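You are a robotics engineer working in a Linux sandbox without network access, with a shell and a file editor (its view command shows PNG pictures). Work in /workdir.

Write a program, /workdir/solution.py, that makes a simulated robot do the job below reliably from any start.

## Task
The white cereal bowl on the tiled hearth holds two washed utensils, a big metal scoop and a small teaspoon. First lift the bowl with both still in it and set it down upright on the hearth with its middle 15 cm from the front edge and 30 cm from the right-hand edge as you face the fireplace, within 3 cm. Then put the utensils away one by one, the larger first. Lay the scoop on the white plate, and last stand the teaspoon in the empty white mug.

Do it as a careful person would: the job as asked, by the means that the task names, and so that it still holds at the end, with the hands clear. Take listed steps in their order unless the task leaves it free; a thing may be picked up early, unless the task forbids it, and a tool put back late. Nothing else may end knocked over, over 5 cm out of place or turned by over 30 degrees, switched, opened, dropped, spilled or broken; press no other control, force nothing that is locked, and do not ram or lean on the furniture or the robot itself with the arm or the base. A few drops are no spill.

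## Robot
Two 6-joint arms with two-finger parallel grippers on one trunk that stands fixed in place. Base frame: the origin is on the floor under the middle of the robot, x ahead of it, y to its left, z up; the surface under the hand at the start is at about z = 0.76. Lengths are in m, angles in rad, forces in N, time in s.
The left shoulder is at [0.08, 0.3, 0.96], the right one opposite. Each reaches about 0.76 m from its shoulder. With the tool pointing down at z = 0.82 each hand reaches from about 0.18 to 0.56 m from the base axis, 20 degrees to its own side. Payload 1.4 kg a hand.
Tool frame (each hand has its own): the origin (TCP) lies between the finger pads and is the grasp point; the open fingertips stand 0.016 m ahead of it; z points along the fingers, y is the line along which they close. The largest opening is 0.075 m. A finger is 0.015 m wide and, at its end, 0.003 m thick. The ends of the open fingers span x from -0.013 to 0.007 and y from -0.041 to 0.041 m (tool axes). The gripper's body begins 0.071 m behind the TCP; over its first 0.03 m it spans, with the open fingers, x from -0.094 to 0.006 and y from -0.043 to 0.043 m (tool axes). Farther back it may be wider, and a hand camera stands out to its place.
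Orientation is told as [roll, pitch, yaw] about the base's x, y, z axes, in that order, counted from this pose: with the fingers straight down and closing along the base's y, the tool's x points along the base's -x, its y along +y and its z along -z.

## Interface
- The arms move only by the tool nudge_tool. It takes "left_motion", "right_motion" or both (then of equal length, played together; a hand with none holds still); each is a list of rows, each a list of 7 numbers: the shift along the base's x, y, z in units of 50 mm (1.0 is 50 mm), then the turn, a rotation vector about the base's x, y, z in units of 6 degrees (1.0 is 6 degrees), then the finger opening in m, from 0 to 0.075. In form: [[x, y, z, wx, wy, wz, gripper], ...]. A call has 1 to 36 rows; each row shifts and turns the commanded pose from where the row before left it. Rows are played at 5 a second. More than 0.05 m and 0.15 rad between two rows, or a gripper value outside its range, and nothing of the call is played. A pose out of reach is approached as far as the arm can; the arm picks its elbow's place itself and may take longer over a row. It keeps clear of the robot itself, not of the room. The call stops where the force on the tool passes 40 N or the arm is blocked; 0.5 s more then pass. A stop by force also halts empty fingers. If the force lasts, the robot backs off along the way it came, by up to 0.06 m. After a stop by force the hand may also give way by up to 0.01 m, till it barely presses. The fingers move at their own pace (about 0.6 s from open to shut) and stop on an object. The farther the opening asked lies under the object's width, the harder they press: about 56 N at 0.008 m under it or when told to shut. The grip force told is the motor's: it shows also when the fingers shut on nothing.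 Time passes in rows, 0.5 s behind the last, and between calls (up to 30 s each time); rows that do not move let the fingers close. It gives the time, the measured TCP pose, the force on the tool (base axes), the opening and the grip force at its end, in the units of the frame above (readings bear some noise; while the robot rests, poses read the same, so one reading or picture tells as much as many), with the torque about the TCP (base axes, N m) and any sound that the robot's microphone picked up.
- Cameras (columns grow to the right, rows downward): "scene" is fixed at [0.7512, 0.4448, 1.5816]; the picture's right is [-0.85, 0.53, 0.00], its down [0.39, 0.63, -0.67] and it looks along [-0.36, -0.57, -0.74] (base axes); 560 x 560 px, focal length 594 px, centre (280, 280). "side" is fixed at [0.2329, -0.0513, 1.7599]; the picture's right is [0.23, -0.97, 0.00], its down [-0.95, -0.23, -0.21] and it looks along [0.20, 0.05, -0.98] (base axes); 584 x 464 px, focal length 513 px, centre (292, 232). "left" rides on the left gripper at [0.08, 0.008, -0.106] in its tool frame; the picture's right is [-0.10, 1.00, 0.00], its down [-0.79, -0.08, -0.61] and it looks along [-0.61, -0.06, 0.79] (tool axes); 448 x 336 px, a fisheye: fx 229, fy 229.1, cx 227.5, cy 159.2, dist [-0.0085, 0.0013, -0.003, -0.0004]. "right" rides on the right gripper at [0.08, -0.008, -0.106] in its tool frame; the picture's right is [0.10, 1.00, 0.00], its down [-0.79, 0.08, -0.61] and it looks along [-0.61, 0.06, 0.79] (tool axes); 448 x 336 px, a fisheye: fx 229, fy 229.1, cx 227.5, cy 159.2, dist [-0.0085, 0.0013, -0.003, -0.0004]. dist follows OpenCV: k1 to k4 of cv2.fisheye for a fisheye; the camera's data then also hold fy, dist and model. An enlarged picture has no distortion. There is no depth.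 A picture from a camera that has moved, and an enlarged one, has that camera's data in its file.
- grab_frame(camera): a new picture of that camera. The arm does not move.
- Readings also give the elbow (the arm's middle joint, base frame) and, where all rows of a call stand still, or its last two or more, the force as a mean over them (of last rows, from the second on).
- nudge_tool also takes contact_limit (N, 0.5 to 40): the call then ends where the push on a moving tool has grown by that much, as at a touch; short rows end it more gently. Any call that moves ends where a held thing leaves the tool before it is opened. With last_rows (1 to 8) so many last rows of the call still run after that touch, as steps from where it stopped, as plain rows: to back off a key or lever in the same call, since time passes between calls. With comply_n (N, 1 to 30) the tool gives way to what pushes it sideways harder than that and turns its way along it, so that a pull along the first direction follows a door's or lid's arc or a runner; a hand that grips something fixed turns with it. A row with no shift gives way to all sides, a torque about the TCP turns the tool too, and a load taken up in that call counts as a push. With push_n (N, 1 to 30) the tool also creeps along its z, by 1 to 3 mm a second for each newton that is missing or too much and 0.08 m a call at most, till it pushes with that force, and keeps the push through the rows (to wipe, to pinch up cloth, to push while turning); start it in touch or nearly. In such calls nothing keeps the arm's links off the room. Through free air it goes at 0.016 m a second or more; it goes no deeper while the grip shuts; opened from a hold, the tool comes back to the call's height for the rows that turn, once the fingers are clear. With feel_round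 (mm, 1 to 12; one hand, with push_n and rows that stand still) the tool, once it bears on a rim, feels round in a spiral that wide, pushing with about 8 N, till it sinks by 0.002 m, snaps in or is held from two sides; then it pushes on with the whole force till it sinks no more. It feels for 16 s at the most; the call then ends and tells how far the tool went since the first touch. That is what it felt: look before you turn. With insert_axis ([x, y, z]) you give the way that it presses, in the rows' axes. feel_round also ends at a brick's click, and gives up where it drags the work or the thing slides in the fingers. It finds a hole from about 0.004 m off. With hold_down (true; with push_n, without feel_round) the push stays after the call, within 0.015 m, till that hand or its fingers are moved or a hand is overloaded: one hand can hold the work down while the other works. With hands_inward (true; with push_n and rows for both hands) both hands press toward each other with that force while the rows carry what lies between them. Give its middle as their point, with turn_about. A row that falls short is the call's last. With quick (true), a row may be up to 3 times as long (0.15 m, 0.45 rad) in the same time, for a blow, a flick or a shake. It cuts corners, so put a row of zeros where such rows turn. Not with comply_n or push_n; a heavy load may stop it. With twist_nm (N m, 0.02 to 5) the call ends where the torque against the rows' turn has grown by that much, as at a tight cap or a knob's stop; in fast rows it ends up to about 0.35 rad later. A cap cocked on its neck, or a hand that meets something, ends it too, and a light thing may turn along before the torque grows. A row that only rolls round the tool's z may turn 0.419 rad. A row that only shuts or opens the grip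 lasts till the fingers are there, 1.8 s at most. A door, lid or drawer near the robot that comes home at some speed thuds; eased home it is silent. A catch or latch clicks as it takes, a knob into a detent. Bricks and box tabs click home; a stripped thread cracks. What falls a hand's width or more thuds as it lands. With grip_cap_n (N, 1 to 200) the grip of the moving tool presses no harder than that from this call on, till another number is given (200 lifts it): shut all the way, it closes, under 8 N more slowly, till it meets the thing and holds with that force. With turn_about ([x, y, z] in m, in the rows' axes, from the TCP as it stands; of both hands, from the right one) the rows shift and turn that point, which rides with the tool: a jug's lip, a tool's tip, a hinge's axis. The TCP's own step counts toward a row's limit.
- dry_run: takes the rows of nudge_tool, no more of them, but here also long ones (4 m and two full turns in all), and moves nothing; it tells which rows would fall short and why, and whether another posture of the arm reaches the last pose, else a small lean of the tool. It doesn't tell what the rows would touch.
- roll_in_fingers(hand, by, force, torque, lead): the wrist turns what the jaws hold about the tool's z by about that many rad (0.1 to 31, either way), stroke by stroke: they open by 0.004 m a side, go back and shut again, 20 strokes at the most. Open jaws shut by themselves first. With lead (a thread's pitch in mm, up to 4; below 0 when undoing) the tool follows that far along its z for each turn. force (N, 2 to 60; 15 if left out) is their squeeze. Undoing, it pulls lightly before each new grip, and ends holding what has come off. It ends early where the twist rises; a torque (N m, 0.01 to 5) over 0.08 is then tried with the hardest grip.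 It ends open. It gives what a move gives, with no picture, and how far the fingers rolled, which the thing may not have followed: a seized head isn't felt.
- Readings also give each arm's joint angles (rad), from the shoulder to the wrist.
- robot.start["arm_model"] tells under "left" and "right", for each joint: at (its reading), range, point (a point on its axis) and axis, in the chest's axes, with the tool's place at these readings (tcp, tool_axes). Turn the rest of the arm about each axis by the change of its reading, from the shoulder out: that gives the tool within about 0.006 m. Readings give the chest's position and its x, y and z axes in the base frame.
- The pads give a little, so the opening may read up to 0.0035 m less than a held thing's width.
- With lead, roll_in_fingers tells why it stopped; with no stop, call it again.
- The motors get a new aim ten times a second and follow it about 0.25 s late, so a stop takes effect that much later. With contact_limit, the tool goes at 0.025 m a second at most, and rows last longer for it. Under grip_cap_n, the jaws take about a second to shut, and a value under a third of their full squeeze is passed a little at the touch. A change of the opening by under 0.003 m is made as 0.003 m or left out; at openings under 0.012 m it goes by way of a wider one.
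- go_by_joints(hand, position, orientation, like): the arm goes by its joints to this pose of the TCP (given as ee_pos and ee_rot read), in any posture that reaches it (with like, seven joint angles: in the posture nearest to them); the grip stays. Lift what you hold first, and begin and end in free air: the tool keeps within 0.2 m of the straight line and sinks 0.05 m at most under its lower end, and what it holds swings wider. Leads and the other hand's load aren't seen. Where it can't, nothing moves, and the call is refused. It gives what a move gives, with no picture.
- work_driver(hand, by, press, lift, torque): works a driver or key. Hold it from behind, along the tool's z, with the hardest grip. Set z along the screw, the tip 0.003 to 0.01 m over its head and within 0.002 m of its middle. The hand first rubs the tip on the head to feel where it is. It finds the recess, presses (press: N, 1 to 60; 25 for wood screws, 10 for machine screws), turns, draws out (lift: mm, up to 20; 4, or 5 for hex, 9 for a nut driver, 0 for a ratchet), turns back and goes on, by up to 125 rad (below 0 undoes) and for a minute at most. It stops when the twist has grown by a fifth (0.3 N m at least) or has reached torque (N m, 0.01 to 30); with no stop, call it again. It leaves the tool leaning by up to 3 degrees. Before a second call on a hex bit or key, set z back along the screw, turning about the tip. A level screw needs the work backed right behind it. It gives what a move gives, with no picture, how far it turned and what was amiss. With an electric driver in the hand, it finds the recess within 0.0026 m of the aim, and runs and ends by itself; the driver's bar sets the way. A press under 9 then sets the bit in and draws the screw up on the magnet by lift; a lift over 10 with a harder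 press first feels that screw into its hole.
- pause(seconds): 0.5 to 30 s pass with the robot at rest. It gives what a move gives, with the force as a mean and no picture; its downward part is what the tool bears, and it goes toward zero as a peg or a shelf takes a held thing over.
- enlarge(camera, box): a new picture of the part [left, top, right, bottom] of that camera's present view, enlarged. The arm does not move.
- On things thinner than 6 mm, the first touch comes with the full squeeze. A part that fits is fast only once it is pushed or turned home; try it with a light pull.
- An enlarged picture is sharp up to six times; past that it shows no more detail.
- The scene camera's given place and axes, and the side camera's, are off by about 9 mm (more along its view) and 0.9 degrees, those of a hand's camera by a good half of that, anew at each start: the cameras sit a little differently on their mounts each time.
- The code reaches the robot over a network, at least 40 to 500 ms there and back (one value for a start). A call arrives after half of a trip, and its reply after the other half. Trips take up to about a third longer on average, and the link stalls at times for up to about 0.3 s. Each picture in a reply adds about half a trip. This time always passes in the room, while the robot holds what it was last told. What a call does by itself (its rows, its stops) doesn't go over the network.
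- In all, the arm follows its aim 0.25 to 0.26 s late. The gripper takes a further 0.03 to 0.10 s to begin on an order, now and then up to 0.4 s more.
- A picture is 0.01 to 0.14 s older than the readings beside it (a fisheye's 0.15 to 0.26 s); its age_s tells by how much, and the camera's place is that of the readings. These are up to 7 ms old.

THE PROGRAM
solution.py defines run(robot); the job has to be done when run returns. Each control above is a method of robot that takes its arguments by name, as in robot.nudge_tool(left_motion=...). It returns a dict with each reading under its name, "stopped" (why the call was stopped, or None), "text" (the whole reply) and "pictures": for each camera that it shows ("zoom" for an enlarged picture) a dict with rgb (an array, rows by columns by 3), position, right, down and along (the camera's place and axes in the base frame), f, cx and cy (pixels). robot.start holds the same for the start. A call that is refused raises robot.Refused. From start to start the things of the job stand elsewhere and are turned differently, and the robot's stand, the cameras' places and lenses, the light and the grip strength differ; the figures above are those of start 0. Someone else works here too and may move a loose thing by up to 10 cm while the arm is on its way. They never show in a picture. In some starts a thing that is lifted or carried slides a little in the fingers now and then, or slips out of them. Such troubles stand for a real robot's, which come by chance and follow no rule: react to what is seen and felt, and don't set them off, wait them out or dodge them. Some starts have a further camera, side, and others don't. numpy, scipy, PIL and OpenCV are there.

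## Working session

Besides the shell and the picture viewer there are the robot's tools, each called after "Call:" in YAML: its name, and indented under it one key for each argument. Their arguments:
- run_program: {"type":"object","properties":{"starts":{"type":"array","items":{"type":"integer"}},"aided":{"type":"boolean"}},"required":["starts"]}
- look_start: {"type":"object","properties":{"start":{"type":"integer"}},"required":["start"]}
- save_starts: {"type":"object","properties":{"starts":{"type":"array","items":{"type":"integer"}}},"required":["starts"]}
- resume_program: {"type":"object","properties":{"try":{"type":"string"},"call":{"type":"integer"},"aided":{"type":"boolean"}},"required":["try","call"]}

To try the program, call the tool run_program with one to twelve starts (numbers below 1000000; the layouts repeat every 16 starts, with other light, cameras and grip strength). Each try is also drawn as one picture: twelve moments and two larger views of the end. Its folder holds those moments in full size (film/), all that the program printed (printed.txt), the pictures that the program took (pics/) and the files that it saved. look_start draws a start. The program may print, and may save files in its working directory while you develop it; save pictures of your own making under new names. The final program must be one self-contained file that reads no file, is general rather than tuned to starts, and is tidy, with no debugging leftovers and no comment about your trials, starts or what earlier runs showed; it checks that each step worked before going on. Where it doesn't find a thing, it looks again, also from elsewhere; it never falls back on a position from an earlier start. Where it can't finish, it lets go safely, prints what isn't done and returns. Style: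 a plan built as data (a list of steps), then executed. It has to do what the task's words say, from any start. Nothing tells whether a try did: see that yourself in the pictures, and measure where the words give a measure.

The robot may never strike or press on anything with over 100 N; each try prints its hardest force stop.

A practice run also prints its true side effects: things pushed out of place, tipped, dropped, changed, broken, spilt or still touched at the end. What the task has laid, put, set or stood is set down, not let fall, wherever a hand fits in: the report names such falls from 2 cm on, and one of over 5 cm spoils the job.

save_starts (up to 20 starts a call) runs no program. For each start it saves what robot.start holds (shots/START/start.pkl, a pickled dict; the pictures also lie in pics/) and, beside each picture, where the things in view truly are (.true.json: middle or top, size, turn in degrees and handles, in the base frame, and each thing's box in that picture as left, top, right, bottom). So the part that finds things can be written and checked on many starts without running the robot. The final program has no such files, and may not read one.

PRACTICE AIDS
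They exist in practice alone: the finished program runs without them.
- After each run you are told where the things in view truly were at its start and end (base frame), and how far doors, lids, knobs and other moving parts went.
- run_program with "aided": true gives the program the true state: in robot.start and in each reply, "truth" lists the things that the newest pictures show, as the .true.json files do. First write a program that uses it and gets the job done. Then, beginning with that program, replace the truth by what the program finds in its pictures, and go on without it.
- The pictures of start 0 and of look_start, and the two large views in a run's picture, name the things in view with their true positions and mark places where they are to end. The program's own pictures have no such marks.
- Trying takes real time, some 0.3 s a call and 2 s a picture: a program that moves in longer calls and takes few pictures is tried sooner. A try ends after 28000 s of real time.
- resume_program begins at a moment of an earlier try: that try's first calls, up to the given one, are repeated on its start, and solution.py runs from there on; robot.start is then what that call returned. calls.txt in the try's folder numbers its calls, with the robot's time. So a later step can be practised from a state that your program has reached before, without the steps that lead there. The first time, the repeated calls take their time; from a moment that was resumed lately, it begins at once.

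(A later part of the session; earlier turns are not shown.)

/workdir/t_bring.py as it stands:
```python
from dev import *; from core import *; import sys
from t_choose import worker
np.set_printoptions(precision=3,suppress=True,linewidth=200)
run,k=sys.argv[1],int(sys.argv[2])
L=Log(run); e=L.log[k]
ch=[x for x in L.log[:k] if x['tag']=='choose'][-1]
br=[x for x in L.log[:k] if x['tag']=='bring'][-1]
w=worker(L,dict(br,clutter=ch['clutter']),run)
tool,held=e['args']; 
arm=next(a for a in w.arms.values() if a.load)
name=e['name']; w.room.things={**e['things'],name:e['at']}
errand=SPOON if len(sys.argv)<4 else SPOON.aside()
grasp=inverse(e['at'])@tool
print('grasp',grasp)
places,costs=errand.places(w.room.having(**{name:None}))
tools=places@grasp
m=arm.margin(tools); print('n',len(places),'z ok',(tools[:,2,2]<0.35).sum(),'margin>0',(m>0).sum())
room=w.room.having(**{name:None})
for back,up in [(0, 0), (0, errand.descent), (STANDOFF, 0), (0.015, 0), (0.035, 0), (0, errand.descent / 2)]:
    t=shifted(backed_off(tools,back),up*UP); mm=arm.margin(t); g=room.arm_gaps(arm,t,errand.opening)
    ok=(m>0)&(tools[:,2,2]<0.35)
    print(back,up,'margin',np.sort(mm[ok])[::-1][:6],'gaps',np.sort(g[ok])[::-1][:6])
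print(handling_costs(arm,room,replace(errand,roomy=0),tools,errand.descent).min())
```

Call:
run_program:
  starts: [28,30,31,21,23,27,16,35]
  aided: true

```text
start 28: the program ran to its end; ended at 351 s after 134 calls; force stops 0; side effects: none; picture: runs/034_start28/film.png
truly, at the start (base frame, m): cereal bowl middle [0.54, -0.07, 0.794], turned -90.0 degrees; hearth front strip top [0.395, 0.35, 0.76], turned -90.0 degrees; popcorn scoop middle [0.565, -0.074, 0.841], turned -77.0 degrees; side plate middle [0.478, 0.18, 0.77], turned -121.0 degrees; teaspoon middle [0.54, -0.071, 0.824], turned -90.0 degrees; mug middle [0.288, -0.116, 0.807], turned 106.0 degrees; salt shaker middle [0.52, -0.21, 0.804], turned -90.0 degrees; tumbler middle [0.61, -0.35, 0.806], turned -90.0 degrees; popcorn bowl middle [0.715, 0.487, 0.825], turned -90.0 degrees
truly, at the end (base frame, m): cereal bowl middle [0.403, -0.298, 0.794], turned -161.0 degrees; hearth front strip top [0.395, 0.35, 0.76], turned -90.0 degrees; popcorn scoop middle [0.465, 0.154, 0.788], turned -106.0 degrees; side plate middle [0.478, 0.18, 0.77], turned -121.0 degrees; teaspoon middle [0.291, -0.114, 0.829], turned -99.0 degrees; mug middle [0.288, -0.116, 0.807], turned 106.0 degrees; tumbler middle [0.61, -0.35, 0.806], turned -90.0 degrees
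truly, parts that move: cassette slot flap turns from 0 (shut) to 90 (open) degrees: -0 at the start, -0 to -0 on the way, -0 at the end; selector sixth input button slides from 0 (shut) to 3 (open) mm: -0 at the start, -0 to -0 on the way, -0 at the end; selector fifth input button slides from 0 (shut) to 3 (open) mm: -0 at the start, -0 to -0 on the way, -0 at the end; orange can ring pull turns from 0 (shut) to 100 (open) degrees: -0 at the start, -0 to -0 on the way, -0 at the end; recorder stop button slides from 0 (shut) to 2 (open) mm: -0 at the start, -0 to -0 on the way, -0 at the end; recorder fast forward button slides from 0 (shut) to 2 (open) mm: -0 at the start, -0 to -0 on the way, -0 at the end; recorder play button slides from 0 (shut) to 2 (open) mm: -0 at the start, -0 to -0 on the way, -0 at the end; recorder counter reset button slides from 0 (shut) to 2 (open) mm: -0 at the start, -0 to -0 on the way, -0 at the end
Trouble: the teaspoon lies otherwise than it seemed to.
Trouble: the teaspoon lies otherwise than it seemed to.
Trouble: the teaspoon lies otherwise than it seemed to.
Trouble: neither hand can take the teaspoon.
Trouble: neither hand can take the teaspoon.
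Not done: stand the teaspoon in the mug.

start 30: the program ran to its end; ended at 463 s after 159 calls; force stops 0; side effects: none; picture: runs/034_start30/film.png
truly, at the start (base frame, m): cereal bowl middle [0.66, 0.015, 0.794], turned -90.0 degrees; hearth front strip top [0.445, 0.4, 0.76], turned -90.0 degrees; popcorn scoop middle [0.685, 0.011, 0.841], turned -77.0 degrees; side plate middle [0.425, 0.187, 0.77], turned 88.0 degrees; teaspoon middle [0.66, 0.014, 0.824], turned -90.0 degrees; mug middle [0.41, -0.01, 0.807], turned -48.0 degrees; tumbler middle [0.66, -0.3, 0.806], turned -90.0 degrees; salt shaker middle [0.64, -0.125, 0.804], turned -90.0 degrees; popcorn bowl middle [0.765, 0.537, 0.825], turned -90.0 degrees
truly, at the end (base frame, m): cereal bowl middle [0.447, -0.243, 0.794], turned -175.0 degrees; hearth front strip top [0.445, 0.4, 0.76], turned -90.0 degrees; popcorn scoop middle [0.405, 0.169, 0.789], turned -137.0 degrees; side plate middle [0.425, 0.187, 0.77], turned 88.0 degrees; teaspoon middle [0.338, -0.051, 0.767], turned -48.0 degrees; mug middle [0.402, -0.029, 0.807], turned -41.0 degrees
truly, parts that move: orange can ring pull turns from 0 (shut) to 100 (open) degrees: -0 at the start, -0 to -0 on the way, -0 at the end
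Trouble: the teaspoon can't be put down as it is held.
Trouble: the teaspoon is no longer where it was.
Trouble: the teaspoon is no longer where it was.
Trouble: the teaspoon lies otherwise than it seemed to.
Trouble: the mug is not to be seen.
Not done: stand the teaspoon in the mug.

start 31: the program ran to its end; ended at 385 s after 155 calls; force stops 0; side effects: none; picture: runs/034_start31/film.png
truly, at the start (base frame, m): cereal bowl middle [0.669, 0.03, 0.794], turned -90.0 degrees; hearth front strip top [0.495, 0.45, 0.76], turned -90.0 degrees; popcorn scoop middle [0.694, 0.026, 0.841], turned -77.0 degrees; side plate middle [0.539, 0.282, 0.77], turned -136.0 degrees; teaspoon middle [0.669, 0.029, 0.824], turned -90.0 degrees; mug middle [0.403, 0.008, 0.807], turned -97.0 degrees; salt shaker middle [0.649, -0.11, 0.804], turned -90.0 degrees; tumbler middle [0.71, -0.25, 0.806], turned -90.0 degrees
truly, at the end (base frame, m): cereal bowl middle [0.5, -0.201, 0.794], turned -47.0 degrees; hearth front strip top [0.495, 0.45, 0.76], turned -90.0 degrees; popcorn scoop middle [0.519, 0.264, 0.789], turned -136.0 degrees; side plate middle [0.539, 0.282, 0.77], turned -136.0 degrees; teaspoon middle [0.414, 0.006, 0.831], turned 106.0 degrees; mug middle [0.403, 0.008, 0.807], turned -97.0 degrees
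truly, parts that move: orange can ring pull turns from 0 (shut) to 100 (open) degrees: -0 at the start, -0 to -0 on the way, -0 at the end
Trouble: the teaspoon can't be put down as it is held.
All done.

start 21: the program ran to its end; ended at 248 s after 103 calls; force stops 0; side effects: none; picture: runs/034_start21/film.png
truly, at the start (base frame, m): cereal bowl middle [0.604, -0.02, 0.794], turned -90.0 degrees; hearth front strip top [0.445, 0.4, 0.76], turned -90.0 degrees; popcorn scoop middle [0.628, -0.023, 0.841], turned -78.0 degrees; side plate middle [0.509, 0.205, 0.77], turned -79.0 degrees; teaspoon middle [0.604, -0.021, 0.824], turned -90.0 degrees; mug middle [0.411, -0.077, 0.807], turned -133.0 degrees; salt shaker middle [0.584, -0.16, 0.804], turned -90.0 degrees; tumbler middle [0.66, -0.3, 0.806], turned -90.0 degrees; popcorn bowl middle [0.765, 0.537, 0.825], turned -90.0 degrees
truly, at the end (base frame, m): cereal bowl middle [0.454, -0.246, 0.794], turned 175.0 degrees; hearth front strip top [0.445, 0.4, 0.76], turned -90.0 degrees; popcorn scoop middle [0.489, 0.19, 0.79], turned -136.0 degrees; side plate middle [0.509, 0.205, 0.77], turned -79.0 degrees; teaspoon middle [0.44, -0.074, 0.831], turned 142.0 degrees; mug middle [0.411, -0.077, 0.807], turned -133.0 degrees
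truly, parts that move: orange can ring pull turns from 0 (shut) to 100 (open) degrees: -0 at the start, -0 to -0 on the way, -0 at the end
All done.

start 23: the program ran to its end; ended at 420 s after 159 calls; force stops 0; side effects: none; picture: runs/034_start23/film.png
truly, at the start (base frame, m): cereal bowl middle [0.66, -0.082, 0.794], turned -90.0 degrees; hearth front strip top [0.445, 0.4, 0.76], turned -90.0 degrees; popcorn scoop middle [0.685, -0.085, 0.841], turned -77.0 degrees; side plate middle [0.419, 0.161, 0.77], turned 47.0 degrees; teaspoon middle [0.66, -0.083, 0.824], turned -90.0 degrees; mug middle [0.489, -0.095, 0.807], turned 97.0 degrees; salt shaker middle [0.64, -0.222, 0.804], turned -90.0 degrees; tumbler middle [0.66, -0.3, 0.806], turned -90.0 degrees; popcorn bowl middle [0.765, 0.537, 0.825], turned -90.0 degrees
truly, at the end (base frame, m): cereal bowl middle [0.451, -0.243, 0.794], turned -16.0 degrees; hearth front strip top [0.445, 0.4, 0.76], turned -90.0 degrees; popcorn scoop middle [0.423, 0.18, 0.791], turned 76.0 degrees; side plate middle [0.419, 0.161, 0.77], turned 46.0 degrees; teaspoon middle [0.51, -0.131, 0.834], turned 133.0 degrees; mug middle [0.489, -0.095, 0.807], turned 97.0 degrees
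truly, parts that move: orange can ring pull turns from 0 (shut) to 100 (open) degrees: -0 at the start, -0 to -0 on the way, -0 at the end
Trouble: the scoop is no longer where it was.
Trouble: the scoop can't be put down as it is held.
Trouble: the scoop is no longer where it was.
Trouble: the scoop is no longer where it was.
All done.

start 27: the program ran to its end; ended at 284 s after 100 calls; force stops 0; side effects: none; picture: runs/034_start27/film.png
truly, at the start (base frame, m): cereal bowl middle [0.698, 0.03, 0.794], turned -90.0 degrees; hearth front strip top [0.395, 0.45, 0.76], turned -90.0 degrees; popcorn scoop middle [0.721, 0.027, 0.841], turned -79.0 degrees; side plate middle [0.454, 0.301, 0.77], turned -156.0 degrees; teaspoon middle [0.698, 0.029, 0.824], turned -90.0 degrees; mug middle [0.405, 0.011, 0.807], turned -62.0 degrees; tumbler middle [0.61, -0.25, 0.806], turned -90.0 degrees; salt shaker middle [0.678, -0.11, 0.804], turned -90.0 degrees; popcorn bowl middle [0.715, 0.587, 0.825], turned -90.0 degrees
truly, at the end (base frame, m): cereal bowl middle [0.402, -0.198, 0.794], turned -162.0 degrees; hearth front strip top [0.395, 0.45, 0.76], turned -90.0 degrees; popcorn scoop middle [0.479, 0.29, 0.789], turned -25.0 degrees; side plate middle [0.454, 0.301, 0.77], turned -156.0 degrees; teaspoon middle [0.417, 0.032, 0.831], turned -150.0 degrees; mug middle [0.405, 0.011, 0.807], turned -62.0 degrees
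truly, parts that move: orange can ring pull turns from 0 (shut) to 100 (open) degrees: -0 at the start, -0 to -0 on the way, -0 at the end; cassette slot flap turns from 0 (shut) to 90 (open) degrees: -0 at the start, -0 to -0 on the way, -0 at the end; television power button slides from 0 (shut) to 3 (open) mm: -0 at the start, -0 to -0 on the way, -0 at the end; sound switch slides from 0 (shut) to 7 (open) mm: 0 at the start, 0 to 0 on the way, 0 at the end; repeat switch slides from 0 (shut) to 7 (open) mm: 0 at the start, 0 to 0 on the way, 0 at the end; recorder record button slides from 0 (shut) to 2 (open) mm: -0 at the start, -0 to -0 on the way, -0 at the end; recorder pause button slides from 0 (shut) to 2 (open) mm: -0 at the start, -0 to -0 on the way, -0 at the end; recorder counter reset button slides from 0 (shut) to 2 (open) mm: -0 at the start, -0 to -0 on the way, -0 at the end
All done.

start 16: the program ran to its end; ended at 319 s after 119 calls; force stops 0; side effects: none; picture: runs/034_start16/film.png
truly, at the start (base frame, m): cereal bowl middle [0.66, -0.076, 0.794], turned -90.0 degrees; hearth front strip top [0.445, 0.4, 0.76], turned -90.0 degrees; popcorn scoop middle [0.684, -0.079, 0.841], turned -78.0 degrees; side plate middle [0.493, 0.152, 0.77], turned -157.0 degrees; teaspoon middle [0.66, -0.077, 0.824], turned -90.0 degrees; mug middle [0.404, -0.06, 0.807], turned -5.0 degrees; salt shaker middle [0.64, -0.216, 0.804], turned -90.0 degrees; tumbler middle [0.66, -0.3, 0.806], turned -90.0 degrees; popcorn bowl middle [0.765, 0.537, 0.825], turned -90.0 degrees
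truly, at the end (base frame, m): cereal bowl middle [0.45, -0.251, 0.794], turned 171.0 degrees; hearth front strip top [0.445, 0.4, 0.76], turned -90.0 degrees; popcorn scoop middle [0.467, 0.141, 0.789], turned -150.0 degrees; side plate middle [0.493, 0.152, 0.77], turned -157.0 degrees; teaspoon middle [0.362, -0.06, 0.832], turned 0.0 degrees; mug middle [0.404, -0.06, 0.807], turned -4.0 degrees
truly, parts that move: orange can ring pull turns from 0 (shut) to 100 (open) degrees: -0 at the start, -0 to -0 on the way, -0 at the end
Trouble: the bowl doesn't come up with the fingers.
All done.

start 35: the program ran to its end; ended at 356 s after 134 calls; force stops 0; side effects: none; picture: runs/034_start35/film.png
truly, at the start (base frame, m): cereal bowl middle [0.744, 0.362, 0.794], turned -45.0 degrees; hearth front strip top [0.173, 0.385, 0.76], turned -45.0 degrees; popcorn scoop middle [0.765, 0.378, 0.841], turned -31.0 degrees; side plate middle [0.518, 0.419, 0.77], turned -45.0 degrees; teaspoon middle [0.745, 0.361, 0.824], turned -45.0 degrees; mug middle [0.491, 0.135, 0.807], turned -167.0 degrees; orange can ring pull middle [0.589, 0.633, 0.888], turned to -0.0 degrees (shut 0.0, open 100.0); orange drink can middle [0.586, 0.631, 0.825], turned -63.0 degrees; popcorn bowl middle [0.303, 0.709, 0.825], turned -45.0 degrees; salt shaker middle [0.829, 0.249, 0.804], turned -45.0 degrees
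truly, at the end (base frame, m): cereal bowl middle [0.635, -0.066, 0.794], turned -49.0 degrees; hearth front strip top [0.173, 0.385, 0.76], turned -45.0 degrees; popcorn scoop middle [0.541, 0.399, 0.789], turned -58.0 degrees; side plate middle [0.518, 0.419, 0.77], turned -45.0 degrees; teaspoon middle [0.486, 0.131, 0.834], turned 34.0 degrees; mug middle [0.491, 0.135, 0.807], turned -167.0 degrees; popcorn bowl middle [0.303, 0.709, 0.825], turned -45.0 degrees; orange can ring pull middle [0.589, 0.633, 0.888], turned to -0.0 degrees (shut 0.0, open 100.0); orange drink can middle [0.586, 0.631, 0.825], turned -63.0 degrees; recorder rewind button middle [0.544, 0.808, 0.842], slid to -0.0 (shut 0.0, open 0.002); recorder play button middle [0.563, 0.79, 0.842], slid to -0.0 (shut 0.0, open 0.002); tracking knob middle [0.502, 0.882, 0.933], turned to -0.0 degrees (shut -90.0, open 90.0); recorder fast forward button middle [0.579, 0.773, 0.841], slid to -0.0 (shut 0.0, open 0.002); recorder eject button middle [0.547, 0.836, 0.873], slid to -0.0 (shut 0.0, open 0.002); cassette slot flap middle [0.619, 0.795, 0.959], turned to -0.0 degrees (shut 0.0, open 90.0); recorder power button middle [0.455, 0.931, 0.876], slid to -0.0 (shut 0.0, open 0.002)
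truly, parts that move: orange can ring pull turns from 0 (shut) to 100 (open) degrees: -0 at the start, -0 to -0 on the way, -0 at the end; sound switch slides from 0 (shut) to 7 (open) mm: 0 at the start, 0 to 0 on the way, 0 at the end; repeat switch slides from 0 (shut) to 7 (open) mm: 0 at the start, 0 to 0 on the way, 0 at the end; key lock switch slides from 0 (shut) to 7 (open) mm: 0 at the start, 0 to 0 on the way, 0 at the end; television power button slides from 0 (shut) to 3 (open) mm: -0 at the start, -0 to -0 on the way, -0 at the end; tracking knob turns from -90 (shut) to 90 (open) degrees: -0 at the start, -0 to -0 on the way, -0 at the end; cassette slot flap turns from 0 (shut) to 90 (open) degrees: -0 at the start, -0 to -0 on the way, -0 at the end; selector tape button slides from 0 (shut) to 3 (open) mm: -0 at the start, -0 to -0 on the way, -0 at the end
All done.
```

```bash
cd /workdir && cat > lg.sh <<'EOF'
#!/bin/bash
grep -v "find_standing\|hand view\|route \|> park\|play \|> look_round\|> let_go\|reach miss\|< look_round \[\]\|> choose\|> take \|> run_err\|TROUBLE in run\|< take\|place_on\|> unburden" runs/$1/log.txt | sed 's/^\[\([0-9]*\) t=[0-9]*\] */\1 /; s/find_//' | cut -c1-${2:-150}
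EOF
./lg.sh 034_start30 | sed -n '/set_down scoop/,$p' | head -48; echo; ./lg.sh 034_start28 | sed -n '/bring spoon/,$p' | head -28
```

```text
65 > set_down scoop right [0.371 0.139 0.801]
70 fingers 0.045 w0.0447
72 > take_stock
74 #114 lying scoop v[29] sc0.35 seen0.74 ag0.84 2nd0.00 (0.402 0.161 0.793 hd-137 dip-3 up0.99) ERR(3 -4 2) yaw1 
75 #115 lying spoon v[30] sc0.31 seen0.70 ag0.81 2nd0.00 (0.444 -0.236 0.822 hd-171 dip-2 up-1.00) ERR(-5 -1 -2) yaw0 
75 < choose Way(right cost1.12 grasp[-0.045  0.     0.003] place(0.404 0.023 0.838 hd-90 dip76 up-0.24)) 0s
78 #120 lying spoon v[32, 31] sc0.34 seen0.57 ag0.85 2nd0.01 (0.449 -0.234 0.820 hd-172 dip-0 up-1.00) ERR(0 1 -4) yaw-1 
84 fingers 0.0 w0.0018
86 > bring spoon right [0.404 0.036 0.881]
89 #129 held spoon v[34, 33] sc0.12 seen0.34 ag0.89 2nd0.00 (0.453 -0.233 0.853 hd-169 dip18 up-0.03) ERR(1 2 -21) yaw5 
93 #138 held spoon v[37, 36] sc0.17 seen0.67 ag0.59 2nd0.13 (0.405 -0.006 0.954 hd-90 dip66 up-0.02) ERR(-3 1 1) yaw15 
93 ! TROUBLE in bring the teaspoon can't be put down as it is held
93 > bring spoon right
96 #147 held spoon v[40, 39] sc0.22 seen0.65 ag0.59 2nd0.12 (0.405 -0.005 0.955 hd-90 dip66 up-0.02) ERR(-3 1 2) yaw15 
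96 ! TROUBLE in bring the teaspoon can't be put down as it is held
98 fingers 0.03 w0.0301
100 > take_stock
102 #165 lying scoop v[43] sc0.34 seen0.74 ag0.82 2nd0.00 (0.399 0.165 0.787 hd-138 dip-2 up1.00) ERR(-1 -1 -3) yaw0 
103 #166 lying spoon v[44] sc0.16 seen0.60 ag0.64 2nd0.00 (0.413 -0.024 0.828 hd-82 dip61 up-0.03) ERR(-2 -6 2) yaw20 
103 #167 in_mug spoon v[44] sc0.12 seen0.32 ag0.57 2nd0.00 (0.412 0.028 0.827 hd111 dip49 up0.62) ERR(-3 45 1) yaw-147 
103 < choose Way(right cost0.96 grasp[-0.045  0.     0.003] place(0.404 0.036 0.839 hd0 dip90 up0.00)) 0s
106 #171 lying spoon v[46, 45] sc0.26 seen1.04 ag0.52 2nd0.19 (0.415 -0.013 0.826 hd-95 dip66 up0.30) ERR(0 5 -0) yaw7 3s
106 #172 in_mug spoon v[46, 45] sc0.09 seen0.62 ag0.31 2nd0.04 (0.411 0.035 0.826 hd167 dip52 up0.58) ERR(-4 53 0) yaw-91 
106 ! TROUBLE in take the teaspoon is no longer where it was
107 fingers 0.03 w0.0301
109 > take_stock
111 #182 lying scoop v[48] sc0.34 seen0.74 ag0.82 2nd0.00 (0.399 0.165 0.787 hd-138 dip-2 up0.99) ERR(-0 -1 -3) yaw0 
112 #183 lying spoon v[49] sc0.21 seen0.72 ag0.58 2nd0.00 (0.416 -0.027 0.823 hd-64 dip52 up-0.21) ERR(1 -9 -3) yaw38 
112 #184 in_mug spoon v[49] sc0.13 seen0.26 ag0.72 2nd0.00 (0.410 0.025 0.828 hd130 dip51 up0.61) ERR(-5 43 2) yaw-128 
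112 < choose Way(right cost1.08 grasp[-0.053  0.     0.003] place(0.403 0.036 0.839 hd15 dip90 up0.00)) 0s
115 #188 lying spoon v[51, 50] sc0.23 seen1.19 ag0.54 2nd0.27 (0.411 -0.016 0.826 hd-85 dip68 up0.09) ERR(-4 1 -0) yaw17 3s
115 #189 in_mug spoon v[51, 50] sc0.08 seen0.49 ag0.33 2nd0.07 (0.409 0.004 0.839 hd15 dip74 up0.07) ERR(-6 22 13) yaw117 
115 ! TROUBLE in take the teaspoon is no longer where it was
116 fingers 0.03 w0.0301
118 > take_stock
120 #199 lying scoop v[53] sc0.35 seen0.74 ag0.83 2nd0.00 (0.401 0.162 0.792 hd-138 dip-2 up1.00) ERR(2 -3 1) yaw0 
121 #200 lying spoon v[54] sc0.20 seen0.72 ag0.56 2nd0.00 (0.416 -0.028 0.821 hd-65 dip52 up-0.24) ERR(1 -10 -5) yaw37 
121 #201 in_mug spoon v[54] sc0.12 seen0.30 ag0.59 2nd0.00 (0.417 0.035 0.828 hd179 dip52 up0.61) ERR(2 53 2) yaw-79 
121 < choose Way(right cost1.16 grasp[-0.053  0.     0.003] place(0.403 0.035 0.839 hd60 dip90 up0.00)) 0s
124 #205 lying spoon v[56, 55] sc0.38 seen1.14 ag0.69 2nd0.32 (0.411 -0.019 0.827 hd-85 dip66 up0.23) ERR(-4 -1 1) yaw17 
124 #206 in_mug spoon v[56, 55] sc0.17 seen0.69 ag0.44 2nd0.08 (0.414 0.001 0.833 hd29 dip77 up0.13) ERR(-1 19 7) yaw131 
124 ! TROUBLE in take the teaspoon lies otherwise than it seemed to
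125 fingers 0.03 w0.0301
127 > take_stock
129 #216 lying scoop v[58] sc0.35 seen0.74 ag0.83 2nd0.00 (0.403 0.161 0.795 hd-138 dip-2 up1.00) ERR(3 -5 4) yaw0 
130 #217 lying spoon v[59] sc0.21 seen0.72 ag0.55 2nd0.00 (0.415 -0.027 0.820 hd-64 dip51 up-0.27) ERR(-0 -9 -6) yaw38 
130 #218 in_mug spoon v[59] sc0.11 seen0.30 ag0.56 2nd0.00 (0.416 0.035 0.827 hd-180 dip53 up0.60) ERR(1 52 1) yaw-78 
130 > search spoon []

87 > bring spoon right [ 0.304 -0.131  0.873]
90 #112 held spoon v[35, 34] sc0.22 seen0.40 ag0.85 2nd0.00 (0.425 -0.305 0.849 hd-159 dip-0 up0.99) ERR(2 1 -13) yaw1 
94 #118 held spoon v[38, 37] sc0.21 seen0.77 ag0.59 2nd0.14 (0.308 -0.150 0.939 hd-89 dip73 up0.28) ERR(0 2 -2) yaw7 
94 > set_down spoon right [ 0.303 -0.124  0.875]
99 fingers 0.03 w0.0296
101 > take_stock
103 #136 lying scoop v[41] sc0.33 seen0.75 ag0.77 2nd0.00 (0.464 0.127 0.782 hd-106 dip-0 up0.96) ERR(-3 3 -7) yaw-1 
104 #137 lying spoon v[42] sc0.22 seen0.49 ag0.63 2nd0.00 (0.268 -0.193 0.773 hd89 dip-7 up-0.79) ERR(-37 -68 -55) yaw-173 
104 #138 in_mug spoon v[42] sc0.16 seen0.41 ag0.65 2nd0.00 (0.305 -0.130 0.825 hd-79 dip51 up0.46) ERR(-0 -6 -4) yaw19 
104 < choose Way(right cost2.86 grasp[-0.049  0.006 -0.007] place(0.304 -0.145 0.839 hd120 dip90 up0.00)) 0s
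107 #142 lying spoon v[44, 43] sc0.38 seen1.11 ag0.60 2nd0.29 (0.260 -0.192 0.763 hd95 dip1 up-0.76) ERR(-46 -67 -66) yaw-167 3s
107 #143 in_mug spoon v[44, 43] sc0.17 seen0.46 ag0.64 2nd0.02 (0.309 -0.132 0.828 hd-87 dip54 up-0.03) ERR(4 -8 -1) yaw11 
107 ! TROUBLE in take the teaspoon lies otherwise than it seemed to
108 fingers 0.03 w0.0296
110 > take_stock
112 #151 lying scoop v[46] sc0.33 seen0.75 ag0.77 2nd0.00 (0.464 0.127 0.781 hd-106 dip-1 up0.96) ERR(-3 3 -8) yaw-1 
113 #152 lying spoon v[47] sc0.24 seen0.51 ag0.68 2nd0.00 (0.265 -0.212 0.769 hd96 dip3 up-0.80) ERR(-40 -87 -60) yaw-166 
113 #153 in_mug spoon v[47] sc0.17 seen0.51 ag0.59 2nd0.00 (0.289 -0.120 0.831 hd-94 dip58 up-0.46) ERR(-16 5 2) yaw4 
113 < choose Way(right cost2.46 grasp[-0.049  0.006 -0.007] place(0.304 -0.145 0.839 hd120 dip90 up0.00)) 0s
116 #157 lying spoon v[49, 48] sc0.35 seen1.12 ag0.57 2nd0.27 (0.261 -0.209 0.763 hd89 dip-5 up-0.80) ERR(-44 -84 -66) yaw-173 3s
116 ! TROUBLE in take the teaspoon lies otherwise than it seemed to
117 fingers 0.03 w0.0296
119 > take_stock
121 #165 lying scoop v[51] sc0.32 seen0.76 ag0.75 2nd0.00 (0.465 0.126 0.783 hd-107 dip-0 up0.96) ERR(-3 2 -6) yaw-2 
122 #166 lying spoon v[52] sc0.24 seen0.51 ag0.68 2nd0.00 (0.263 -0.212 0.766 hd94 dip1 up-0.80) ERR(-42 -87 -63) yaw-168 
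122 #167 in_mug spoon v[52] sc0.19 seen0.42 ag0.76 2nd0.00 (0.305 -0.130 0.827 hd-75 dip48 up0.46) ERR(0 -5 -3) yaw23 
122 < choose Way(right cost3.82 grasp[-0.053  0.006 -0.008] place(0.311 -0.141 0.838 hd-150 dip76 up-0.06)) 0s
125 #171 lying spoon v[54, 53] sc0.36 seen0.93 ag0.68 2nd0.26 (0.260 -0.200 0.763 hd90 dip-5 up-0.76) ERR(-45 -75 -66) yaw-172 
```

```bash
cd /workdir && ./lg.sh 034_start31 | sed -n '/set_down scoop/,$p' | head -26; echo; ./lg.sh 034_start23 | sed -n '/set_down bowl/,/set_down scoop/p' | head -40; echo; grep -v "find_standing\|hand view\|route" runs/034_start16/log.txt | sed -n '/> take bowl/,/TROUBLE/p' | head -12 | cut -c1-150
```

```text
65 > set_down scoop right [0.461 0.185 0.802]
70 fingers 0.045 w0.0446
72 > take_stock
74 #97 lying scoop v[29] sc0.30 seen0.80 ag0.70 2nd0.00 (0.505 0.229 0.789 hd-136 dip-1 up1.00) ERR(1 -1 -2) yaw-1 
75 #98 lying spoon v[30] sc0.34 seen0.73 ag0.84 2nd0.00 (0.503 -0.218 0.815 hd-147 dip-8 up0.99) ERR(-7 0 -10) yaw1 
75 < choose None 0s
75 < choose Way(right cost3.45 grasp[-0.031 -0.003  0.014] place(0.528 -0.205 0.805 hd-135 dip27 up0.89)) 2s
78 #104 lying spoon v[32, 31] sc0.63 seen1.26 ag0.79 2nd0.38 (0.509 -0.219 0.823 hd-148 dip-5 up0.99) ERR(-2 -1 -2) yaw-0 
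82 fingers 0.0 w0.0020
84 > bring spoon right [ 0.54  -0.187  0.832]
87 #111 held spoon v[34, 33] sc0.36 seen1.07 ag0.71 2nd0.25 (0.505 -0.213 0.867 hd-154 dip-8 up-0.44) ERR(-2 2 -3) yaw4 
87 ! TROUBLE in bring the teaspoon can't be put down as it is held
87 > bring spoon right
90 #118 held spoon v[37, 36] sc0.42 seen1.09 ag0.72 2nd0.27 (0.505 -0.213 0.868 hd-155 dip-8 up-0.44) ERR(-3 2 -2) yaw3 
90 ! TROUBLE in bring the teaspoon can't be put down as it is held
92 fingers 0.03 w0.0301
94 > take_stock
96 #132 lying scoop v[40] sc0.30 seen0.80 ag0.70 2nd0.00 (0.507 0.225 0.793 hd-135 dip-2 up1.00) ERR(3 -4 3) yaw-0 
97 #133 lying spoon v[41] sc0.33 seen0.75 ag0.78 2nd0.00 (0.497 -0.213 0.811 hd-151 dip-16 up-0.96) ERR(-10 2 -13) yaw7 
97 < choose None 0s
97 < choose None 2s
97 < choose None 2s
97 < choose Way(right cost4.15 grasp[-0.055  0.041  0.055] place(0.508 -0.218 0.760 hd46 dip-0 up1.00)) 2s
105 fingers 0.0 w0.0097
106 > bring bowl right [ 0.44  -0.229  0.815]
109 #148 held bowl v[45, 44] sc0.36 seen0.79 ag0.79 2nd0.22 (0.512 -0.223 0.786 hd-57 dip-5 up1.00) ERR(-1 -2 -0) 

37 > set_down bowl right [ 0.48  -0.319  0.82 ]
44 fingers 0.04 w0.0398
46 > take_stock
48 #66 lying scoop v[19] sc0.23 seen0.75 ag0.62 2nd0.00 (0.491 -0.223 0.838 hd-2 dip3 up0.98) ERR(-4 1 -3) yaw-1 3s
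48 #67 lying spoon v[19] sc0.24 seen0.71 ag0.54 2nd0.00 (0.411 -0.263 0.833 hd-27 dip53 up0.08) ERR(-48 -16 9) yaw-10 
48 < choose Way(right cost0.97 grasp[0.065 0.    0.   ] place(0.469 0.138 0.796 hd-30 dip-6 up0.99)) 0s
51 #72 lying scoop v[21, 20] sc0.13 seen0.41 ag0.50 2nd0.01 (0.460 -0.184 0.825 hd93 dip1 up-0.91) ERR(-11 16 -15) yaw94 4s
51 ! TROUBLE in take the scoop is no longer where it was
52 fingers 0.045 w0.0449
54 > take_stock
56 #82 lying scoop v[23] sc0.23 seen0.74 ag0.63 2nd0.00 (0.482 -0.218 0.827 hd-2 dip2 up1.00) ERR(-12 6 -14) yaw-1 3s
56 #83 lying spoon v[23] sc0.24 seen0.73 ag0.53 2nd0.00 (0.404 -0.260 0.824 hd-27 dip54 up0.06) ERR(-54 -13 0) yaw-10 
56 < choose Way(right cost2.15 grasp[0.065 0.    0.   ] place(0.387 0.172 0.787 hd165 dip-0 up1.00)) 0s
59 #88 lying scoop v[25, 24] sc0.29 seen0.85 ag0.62 2nd0.17 (0.491 -0.221 0.840 hd-0 dip0 up0.99) ERR(-4 2 -2) yaw1 4s
65 fingers 0.0 w0.0214
67 > bring scoop right [0.324 0.188 0.787]
70 #97 held scoop v[27, 26] sc0.22 seen0.70 ag0.59 2nd0.15 (0.491 -0.222 0.883 hd-1 dip3 up0.98) ERR(-4 2 -2) yaw-1 
70 ! TROUBLE in bring the scoop can't be put down as it is held
70 > bring scoop right
73 #106 held scoop v[30, 29] sc0.24 seen0.70 ag0.61 2nd0.14 (0.491 -0.222 0.883 hd-1 dip3 up0.98) ERR(-4 2 -2) yaw-1 
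73 ! TROUBLE in bring the scoop can't be put down as it is held
75 fingers 0.045 w0.0445
77 > take_stock
79 #123 lying scoop v[33] sc0.22 seen0.75 ag0.60 2nd0.00 (0.490 -0.219 0.831 hd-1 dip4 up0.99) ERR(-9 3 -8) yaw-1 3s
79 #124 lying spoon v[33] sc0.30 seen0.79 ag0.58 2nd0.00 (0.412 -0.262 0.834 hd-27 dip53 up-0.02) ERR(-47 -16 9) yaw-10 
79 < choose Way(right cost1.67 grasp[0.065 0.    0.   ] place(0.469 0.137 0.796 hd-30 dip-6 up0.99)) 0s
82 #129 lying scoop v[35, 34] sc0.14 seen0.48 ag0.50 2nd0.04 (0.498 -0.218 0.834 hd0 dip-3 up1.00) ERR(-1 3 -8) yaw0 4s
82 ! TROUBLE in take the scoop is no longer where it was
83 fingers 0.045 w0.0445
85 > take_stock
87 #139 lying scoop v[37] sc0.23 seen0.74 ag0.62 2nd0.00 (0.494 -0.221 0.837 hd-1 dip2 up1.00) ERR(-4 1 -3) yaw-1 3s
88 #140 lying spoon v[38] sc0.32 seen0.78 ag0.62 2nd0.00 (0.406 -0.259 0.828 hd-27 dip53 up0.02) ERR(-53 -13 3) yaw-10 
88 < choose Way(right cost1.38 grasp[0.065 0.    0.   ] place(0.474 0.148 0.796 hd-15 dip-6 up0.99)) 0s
91 #145 lying scoop v[40, 39] sc0.13 seen0.46 ag0.51 2nd0.08 (0.497 -0.214 0.830 hd3 dip6 up0.99) ERR(-2 6 -9) yaw3 4s
91 ! TROUBLE in take the scoop is no longer where it was
92 fingers 0.045 w0.0445
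94 > take_stock
96 #155 lying scoop v[42] sc0.24 seen0.75 ag0.66 2nd0.00 (0.499 -0.224 0.845 hd-0 dip2 up0.99) ERR(1 -3 5) yaw-0 3s
97 #156 lying spoon v[43] sc0.33 seen0.71 ag0.69 2nd0.00 (0.412 -0.262 0.835 hd-27 dip53 up0.07) ERR(-47 -16 10) yaw-10 
97 < choose Way(right cost1.51 grasp[0.065 0.    0.   ] place(0.398 0.192 0.796 hd135 dip-6 up0.99)) 0s

[20 t=42]  > take bowl Way(right cost1.90 grasp[-0.058 -0.039  0.058] place(0.425 -0.224 0.760 hd-45 dip-0 up1.00))
[25 t=84]   reach miss [ 0.458 -0.326  3.328 -0.066 -0.277 -0.412] F [-9.4 -4.8  0.2]
[28 t=90]   reach miss [ 1.15  -0.037 -0.952 -0.042  0.142 -0.054] F [-2.4 -1.   0.6]
[29 t=93]   fingers 0.0 w0.0122
[30 t=98]   play 23 tool [ 0.578 -0.091  0.843] F [-8.6 -3.  -0.4] w0.0053 lag [0.034 0.114]
[31 t=102]  ! TROUBLE in take the bowl doesn't come up with the fingers
[36 t=113]  > take bowl Way(right cost2.96 grasp[-0.069 -0.005  0.056] place(0.425 -0.224 0.760 hd-105 dip-0 up1.00))
[41 t=141]   reach miss [-0.581 -0.885 -1.102 -0.173  0.178 -0.266] F [-7.8 -3.8  0.2]
[45 t=148]   reach miss [ 0.159  0.182 -1.902  0.086 -0.12   0.02 ] F [-5.9 -3.   0.7]
[46 t=152]   fingers 0.0 w0.0111
[47 t=157]   play 23 tool [ 0.559 -0.054  0.84 ] F [-2.4 -0.8 -3.5] w0.0111 lag [0.038 0.124]
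[47 t=157]  < take Way(right cost2.96 grasp[-0.069 -0.005  0.056] place(0.425 -0.224 0.760 hd-105 dip-0 up1.00)) 0s
```

```bash
cd /workdir && sed -i "s/^errand=.*/errand={'s':SPOON,'sa':SPOON.aside(),'sb':SPOON_TO_BOWL,'c':SCOOP,'ca':SCOOP.aside()}[sys.argv[3]]/; s/^print('grasp',grasp)/print('grasp',grasp[:3,2],grasp[:3,1],grasp[:3,3],'planned',inverse(held)[:3,2],inverse(held)[:3,1],inverse(held)[:3,3])/" t_bring.py; sed -i "s/print(back,up,'margin'.*/i=np.flatnonzero(ok); i=i[np.argsort(-g[i])[:4]]; print(back,up,'margin',mm[i],'gaps',g[i])/" t_bring.py; export OMP_NUM_THREADS=1; for a in "034_start30 138 s" "034_start30 138 sa" "034_start31 111 sb" "034_start31 111 sa" "034_start23 97 c" "034_start23 97 ca"; do echo "== $a"; python t_bring.py $a; done; python show.py 034_start30 129 138 147 171
```

```text
== 034_start30 138 s
grasp [-0.285  0.953  0.105] [-0.053  0.094 -0.994] [-0.043  0.007  0.002] planned [0.137 0.989 0.055] [-0.031  0.06  -0.998] [-0.042  0.004  0.001]
n 504 z ok 324 margin>0 0
0 0 margin [] gaps []
0 0.105 margin [] gaps []
0.06 0 margin [] gaps []
0.015 0 margin [] gaps []
0.035 0 margin [] gaps []
0 0.0525 margin [] gaps []
inf
== 034_start30 138 sa
grasp [-0.285  0.953  0.105] [-0.053  0.094 -0.994] [-0.043  0.007  0.002] planned [0.137 0.989 0.055] [-0.031  0.06  -0.998] [-0.042  0.004  0.001]
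n 800 z ok 600 margin>0 67
0 0 margin [0.834 0.34  0.051 0.351] gaps [-0.005 -0.005 -0.005 -0.005]
0 0.03 margin [0.34  0.182 0.582 0.161] gaps [0.025 0.025 0.025 0.025]
0.06 0 margin [0.039 0.191 0.078 0.304] gaps [0.054 0.054 0.054 0.054]
0.015 0 margin [0.225 0.212 0.335 0.058] gaps [0.009 0.009 0.009 0.009]
0.035 0 margin [0.216 0.056 0.022 0.108] gaps [0.029 0.029 0.029 0.029]
0 0.015 margin [0.207 0.186 0.34  0.027] gaps [0.01 0.01 0.01 0.01]
inf
== 034_start31 111 sb
grasp [-0.388  0.741  0.548] [ 0.099  0.625 -0.774] [-0.029 -0.009 -0.004] planned [-0.336  0.245 -0.909] [ 0.001 -0.966 -0.26 ] [-0.03  -0.002  0.01 ]
n 96 z ok 48 margin>0 20
0 0 margin [0.731 0.765 0.453 0.84 ] gaps [0.004 0.004 0.004 0.004]
0 0.05 margin [0.637 0.798 0.386 0.764] gaps [0.035 0.035 0.035 0.035]
0.06 0 margin [0.896 0.664 0.782 0.534] gaps [0.044 0.044 0.044 0.044]
0.015 0 margin [0.82  0.734 0.954 0.113] gaps [0.013 0.013 0.013 0.013]
0.035 0 margin [0.924 0.063 0.699 0.785] gaps [0.025 0.025 0.025 0.025]
0 0.025 margin [0.637 0.774 0.426 0.742] gaps [0.016 0.016 0.016 0.016]
0.7999999392032624
== 034_start31 111 sa
grasp [-0.388  0.741  0.548] [ 0.099  0.625 -0.774] [-0.029 -0.009 -0.004] planned [-0.336  0.245 -0.909] [ 0.001 -0.966 -0.26 ] [-0.03  -0.002  0.01 ]
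n 800 z ok 400 margin>0 59
0 0 margin [0.439 0.32  0.411 0.04 ] gaps [0.004 0.004 0.004 0.004]
0 0.03 margin [0.159 0.265 0.013 0.052] gaps [0.034 0.034 0.032 0.029]
0.06 0 margin [ 0.198  0.435 -0.026  0.485] gaps [0.059 0.049 0.044 0.044]
0.015 0 margin [0.616 0.329 0.364 0.092] gaps [0.018 0.018 0.018 0.018]
0.035 0 margin [0.382 0.147 0.273 0.402] gaps [0.036 0.034 0.033 0.022]
0 0.015 margin [0.433 0.276 0.314 0.03 ] gaps [0.019 0.019 0.019 0.019]
inf
== 034_start23 97 c
grasp [ 0.368 -0.171 -0.914] [ 0.006  0.983 -0.182] [0.063 0.001 0.   ] planned [ 0.33  -0.249 -0.911] [-0.002  0.964 -0.265] [ 0.063 -0.001 -0.004]
n 288 z ok 144 margin>0 0
0 0 margin [] gaps []
0 0.04 margin [] gaps []
0.06 0 margin [] gaps []
0.015 0 margin [] gaps []
0.035 0 margin [] gaps []
0 0.02 margin [] gaps []
inf
== 034_start23 97 ca
grasp [ 0.368 -0.171 -0.914] [ 0.006  0.983 -0.182] [0.063 0.001 0.   ] planned [ 0.33  -0.249 -0.911] [-0.002  0.964 -0.265] [ 0.063 -0.001 -0.004]
n 400 z ok 200 margin>0 1
0 0 margin [0.099] gaps [0.004]
0 0.03 margin [0.042] gaps [0.029]
0.06 0 margin [0.091] gaps [0.05]
0.015 0 margin [0.106] gaps [0.019]
0.035 0 margin [0.106] gaps [0.031]
0 0.015 margin [0.074] gaps [0.019]
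1.7177328636845834
```

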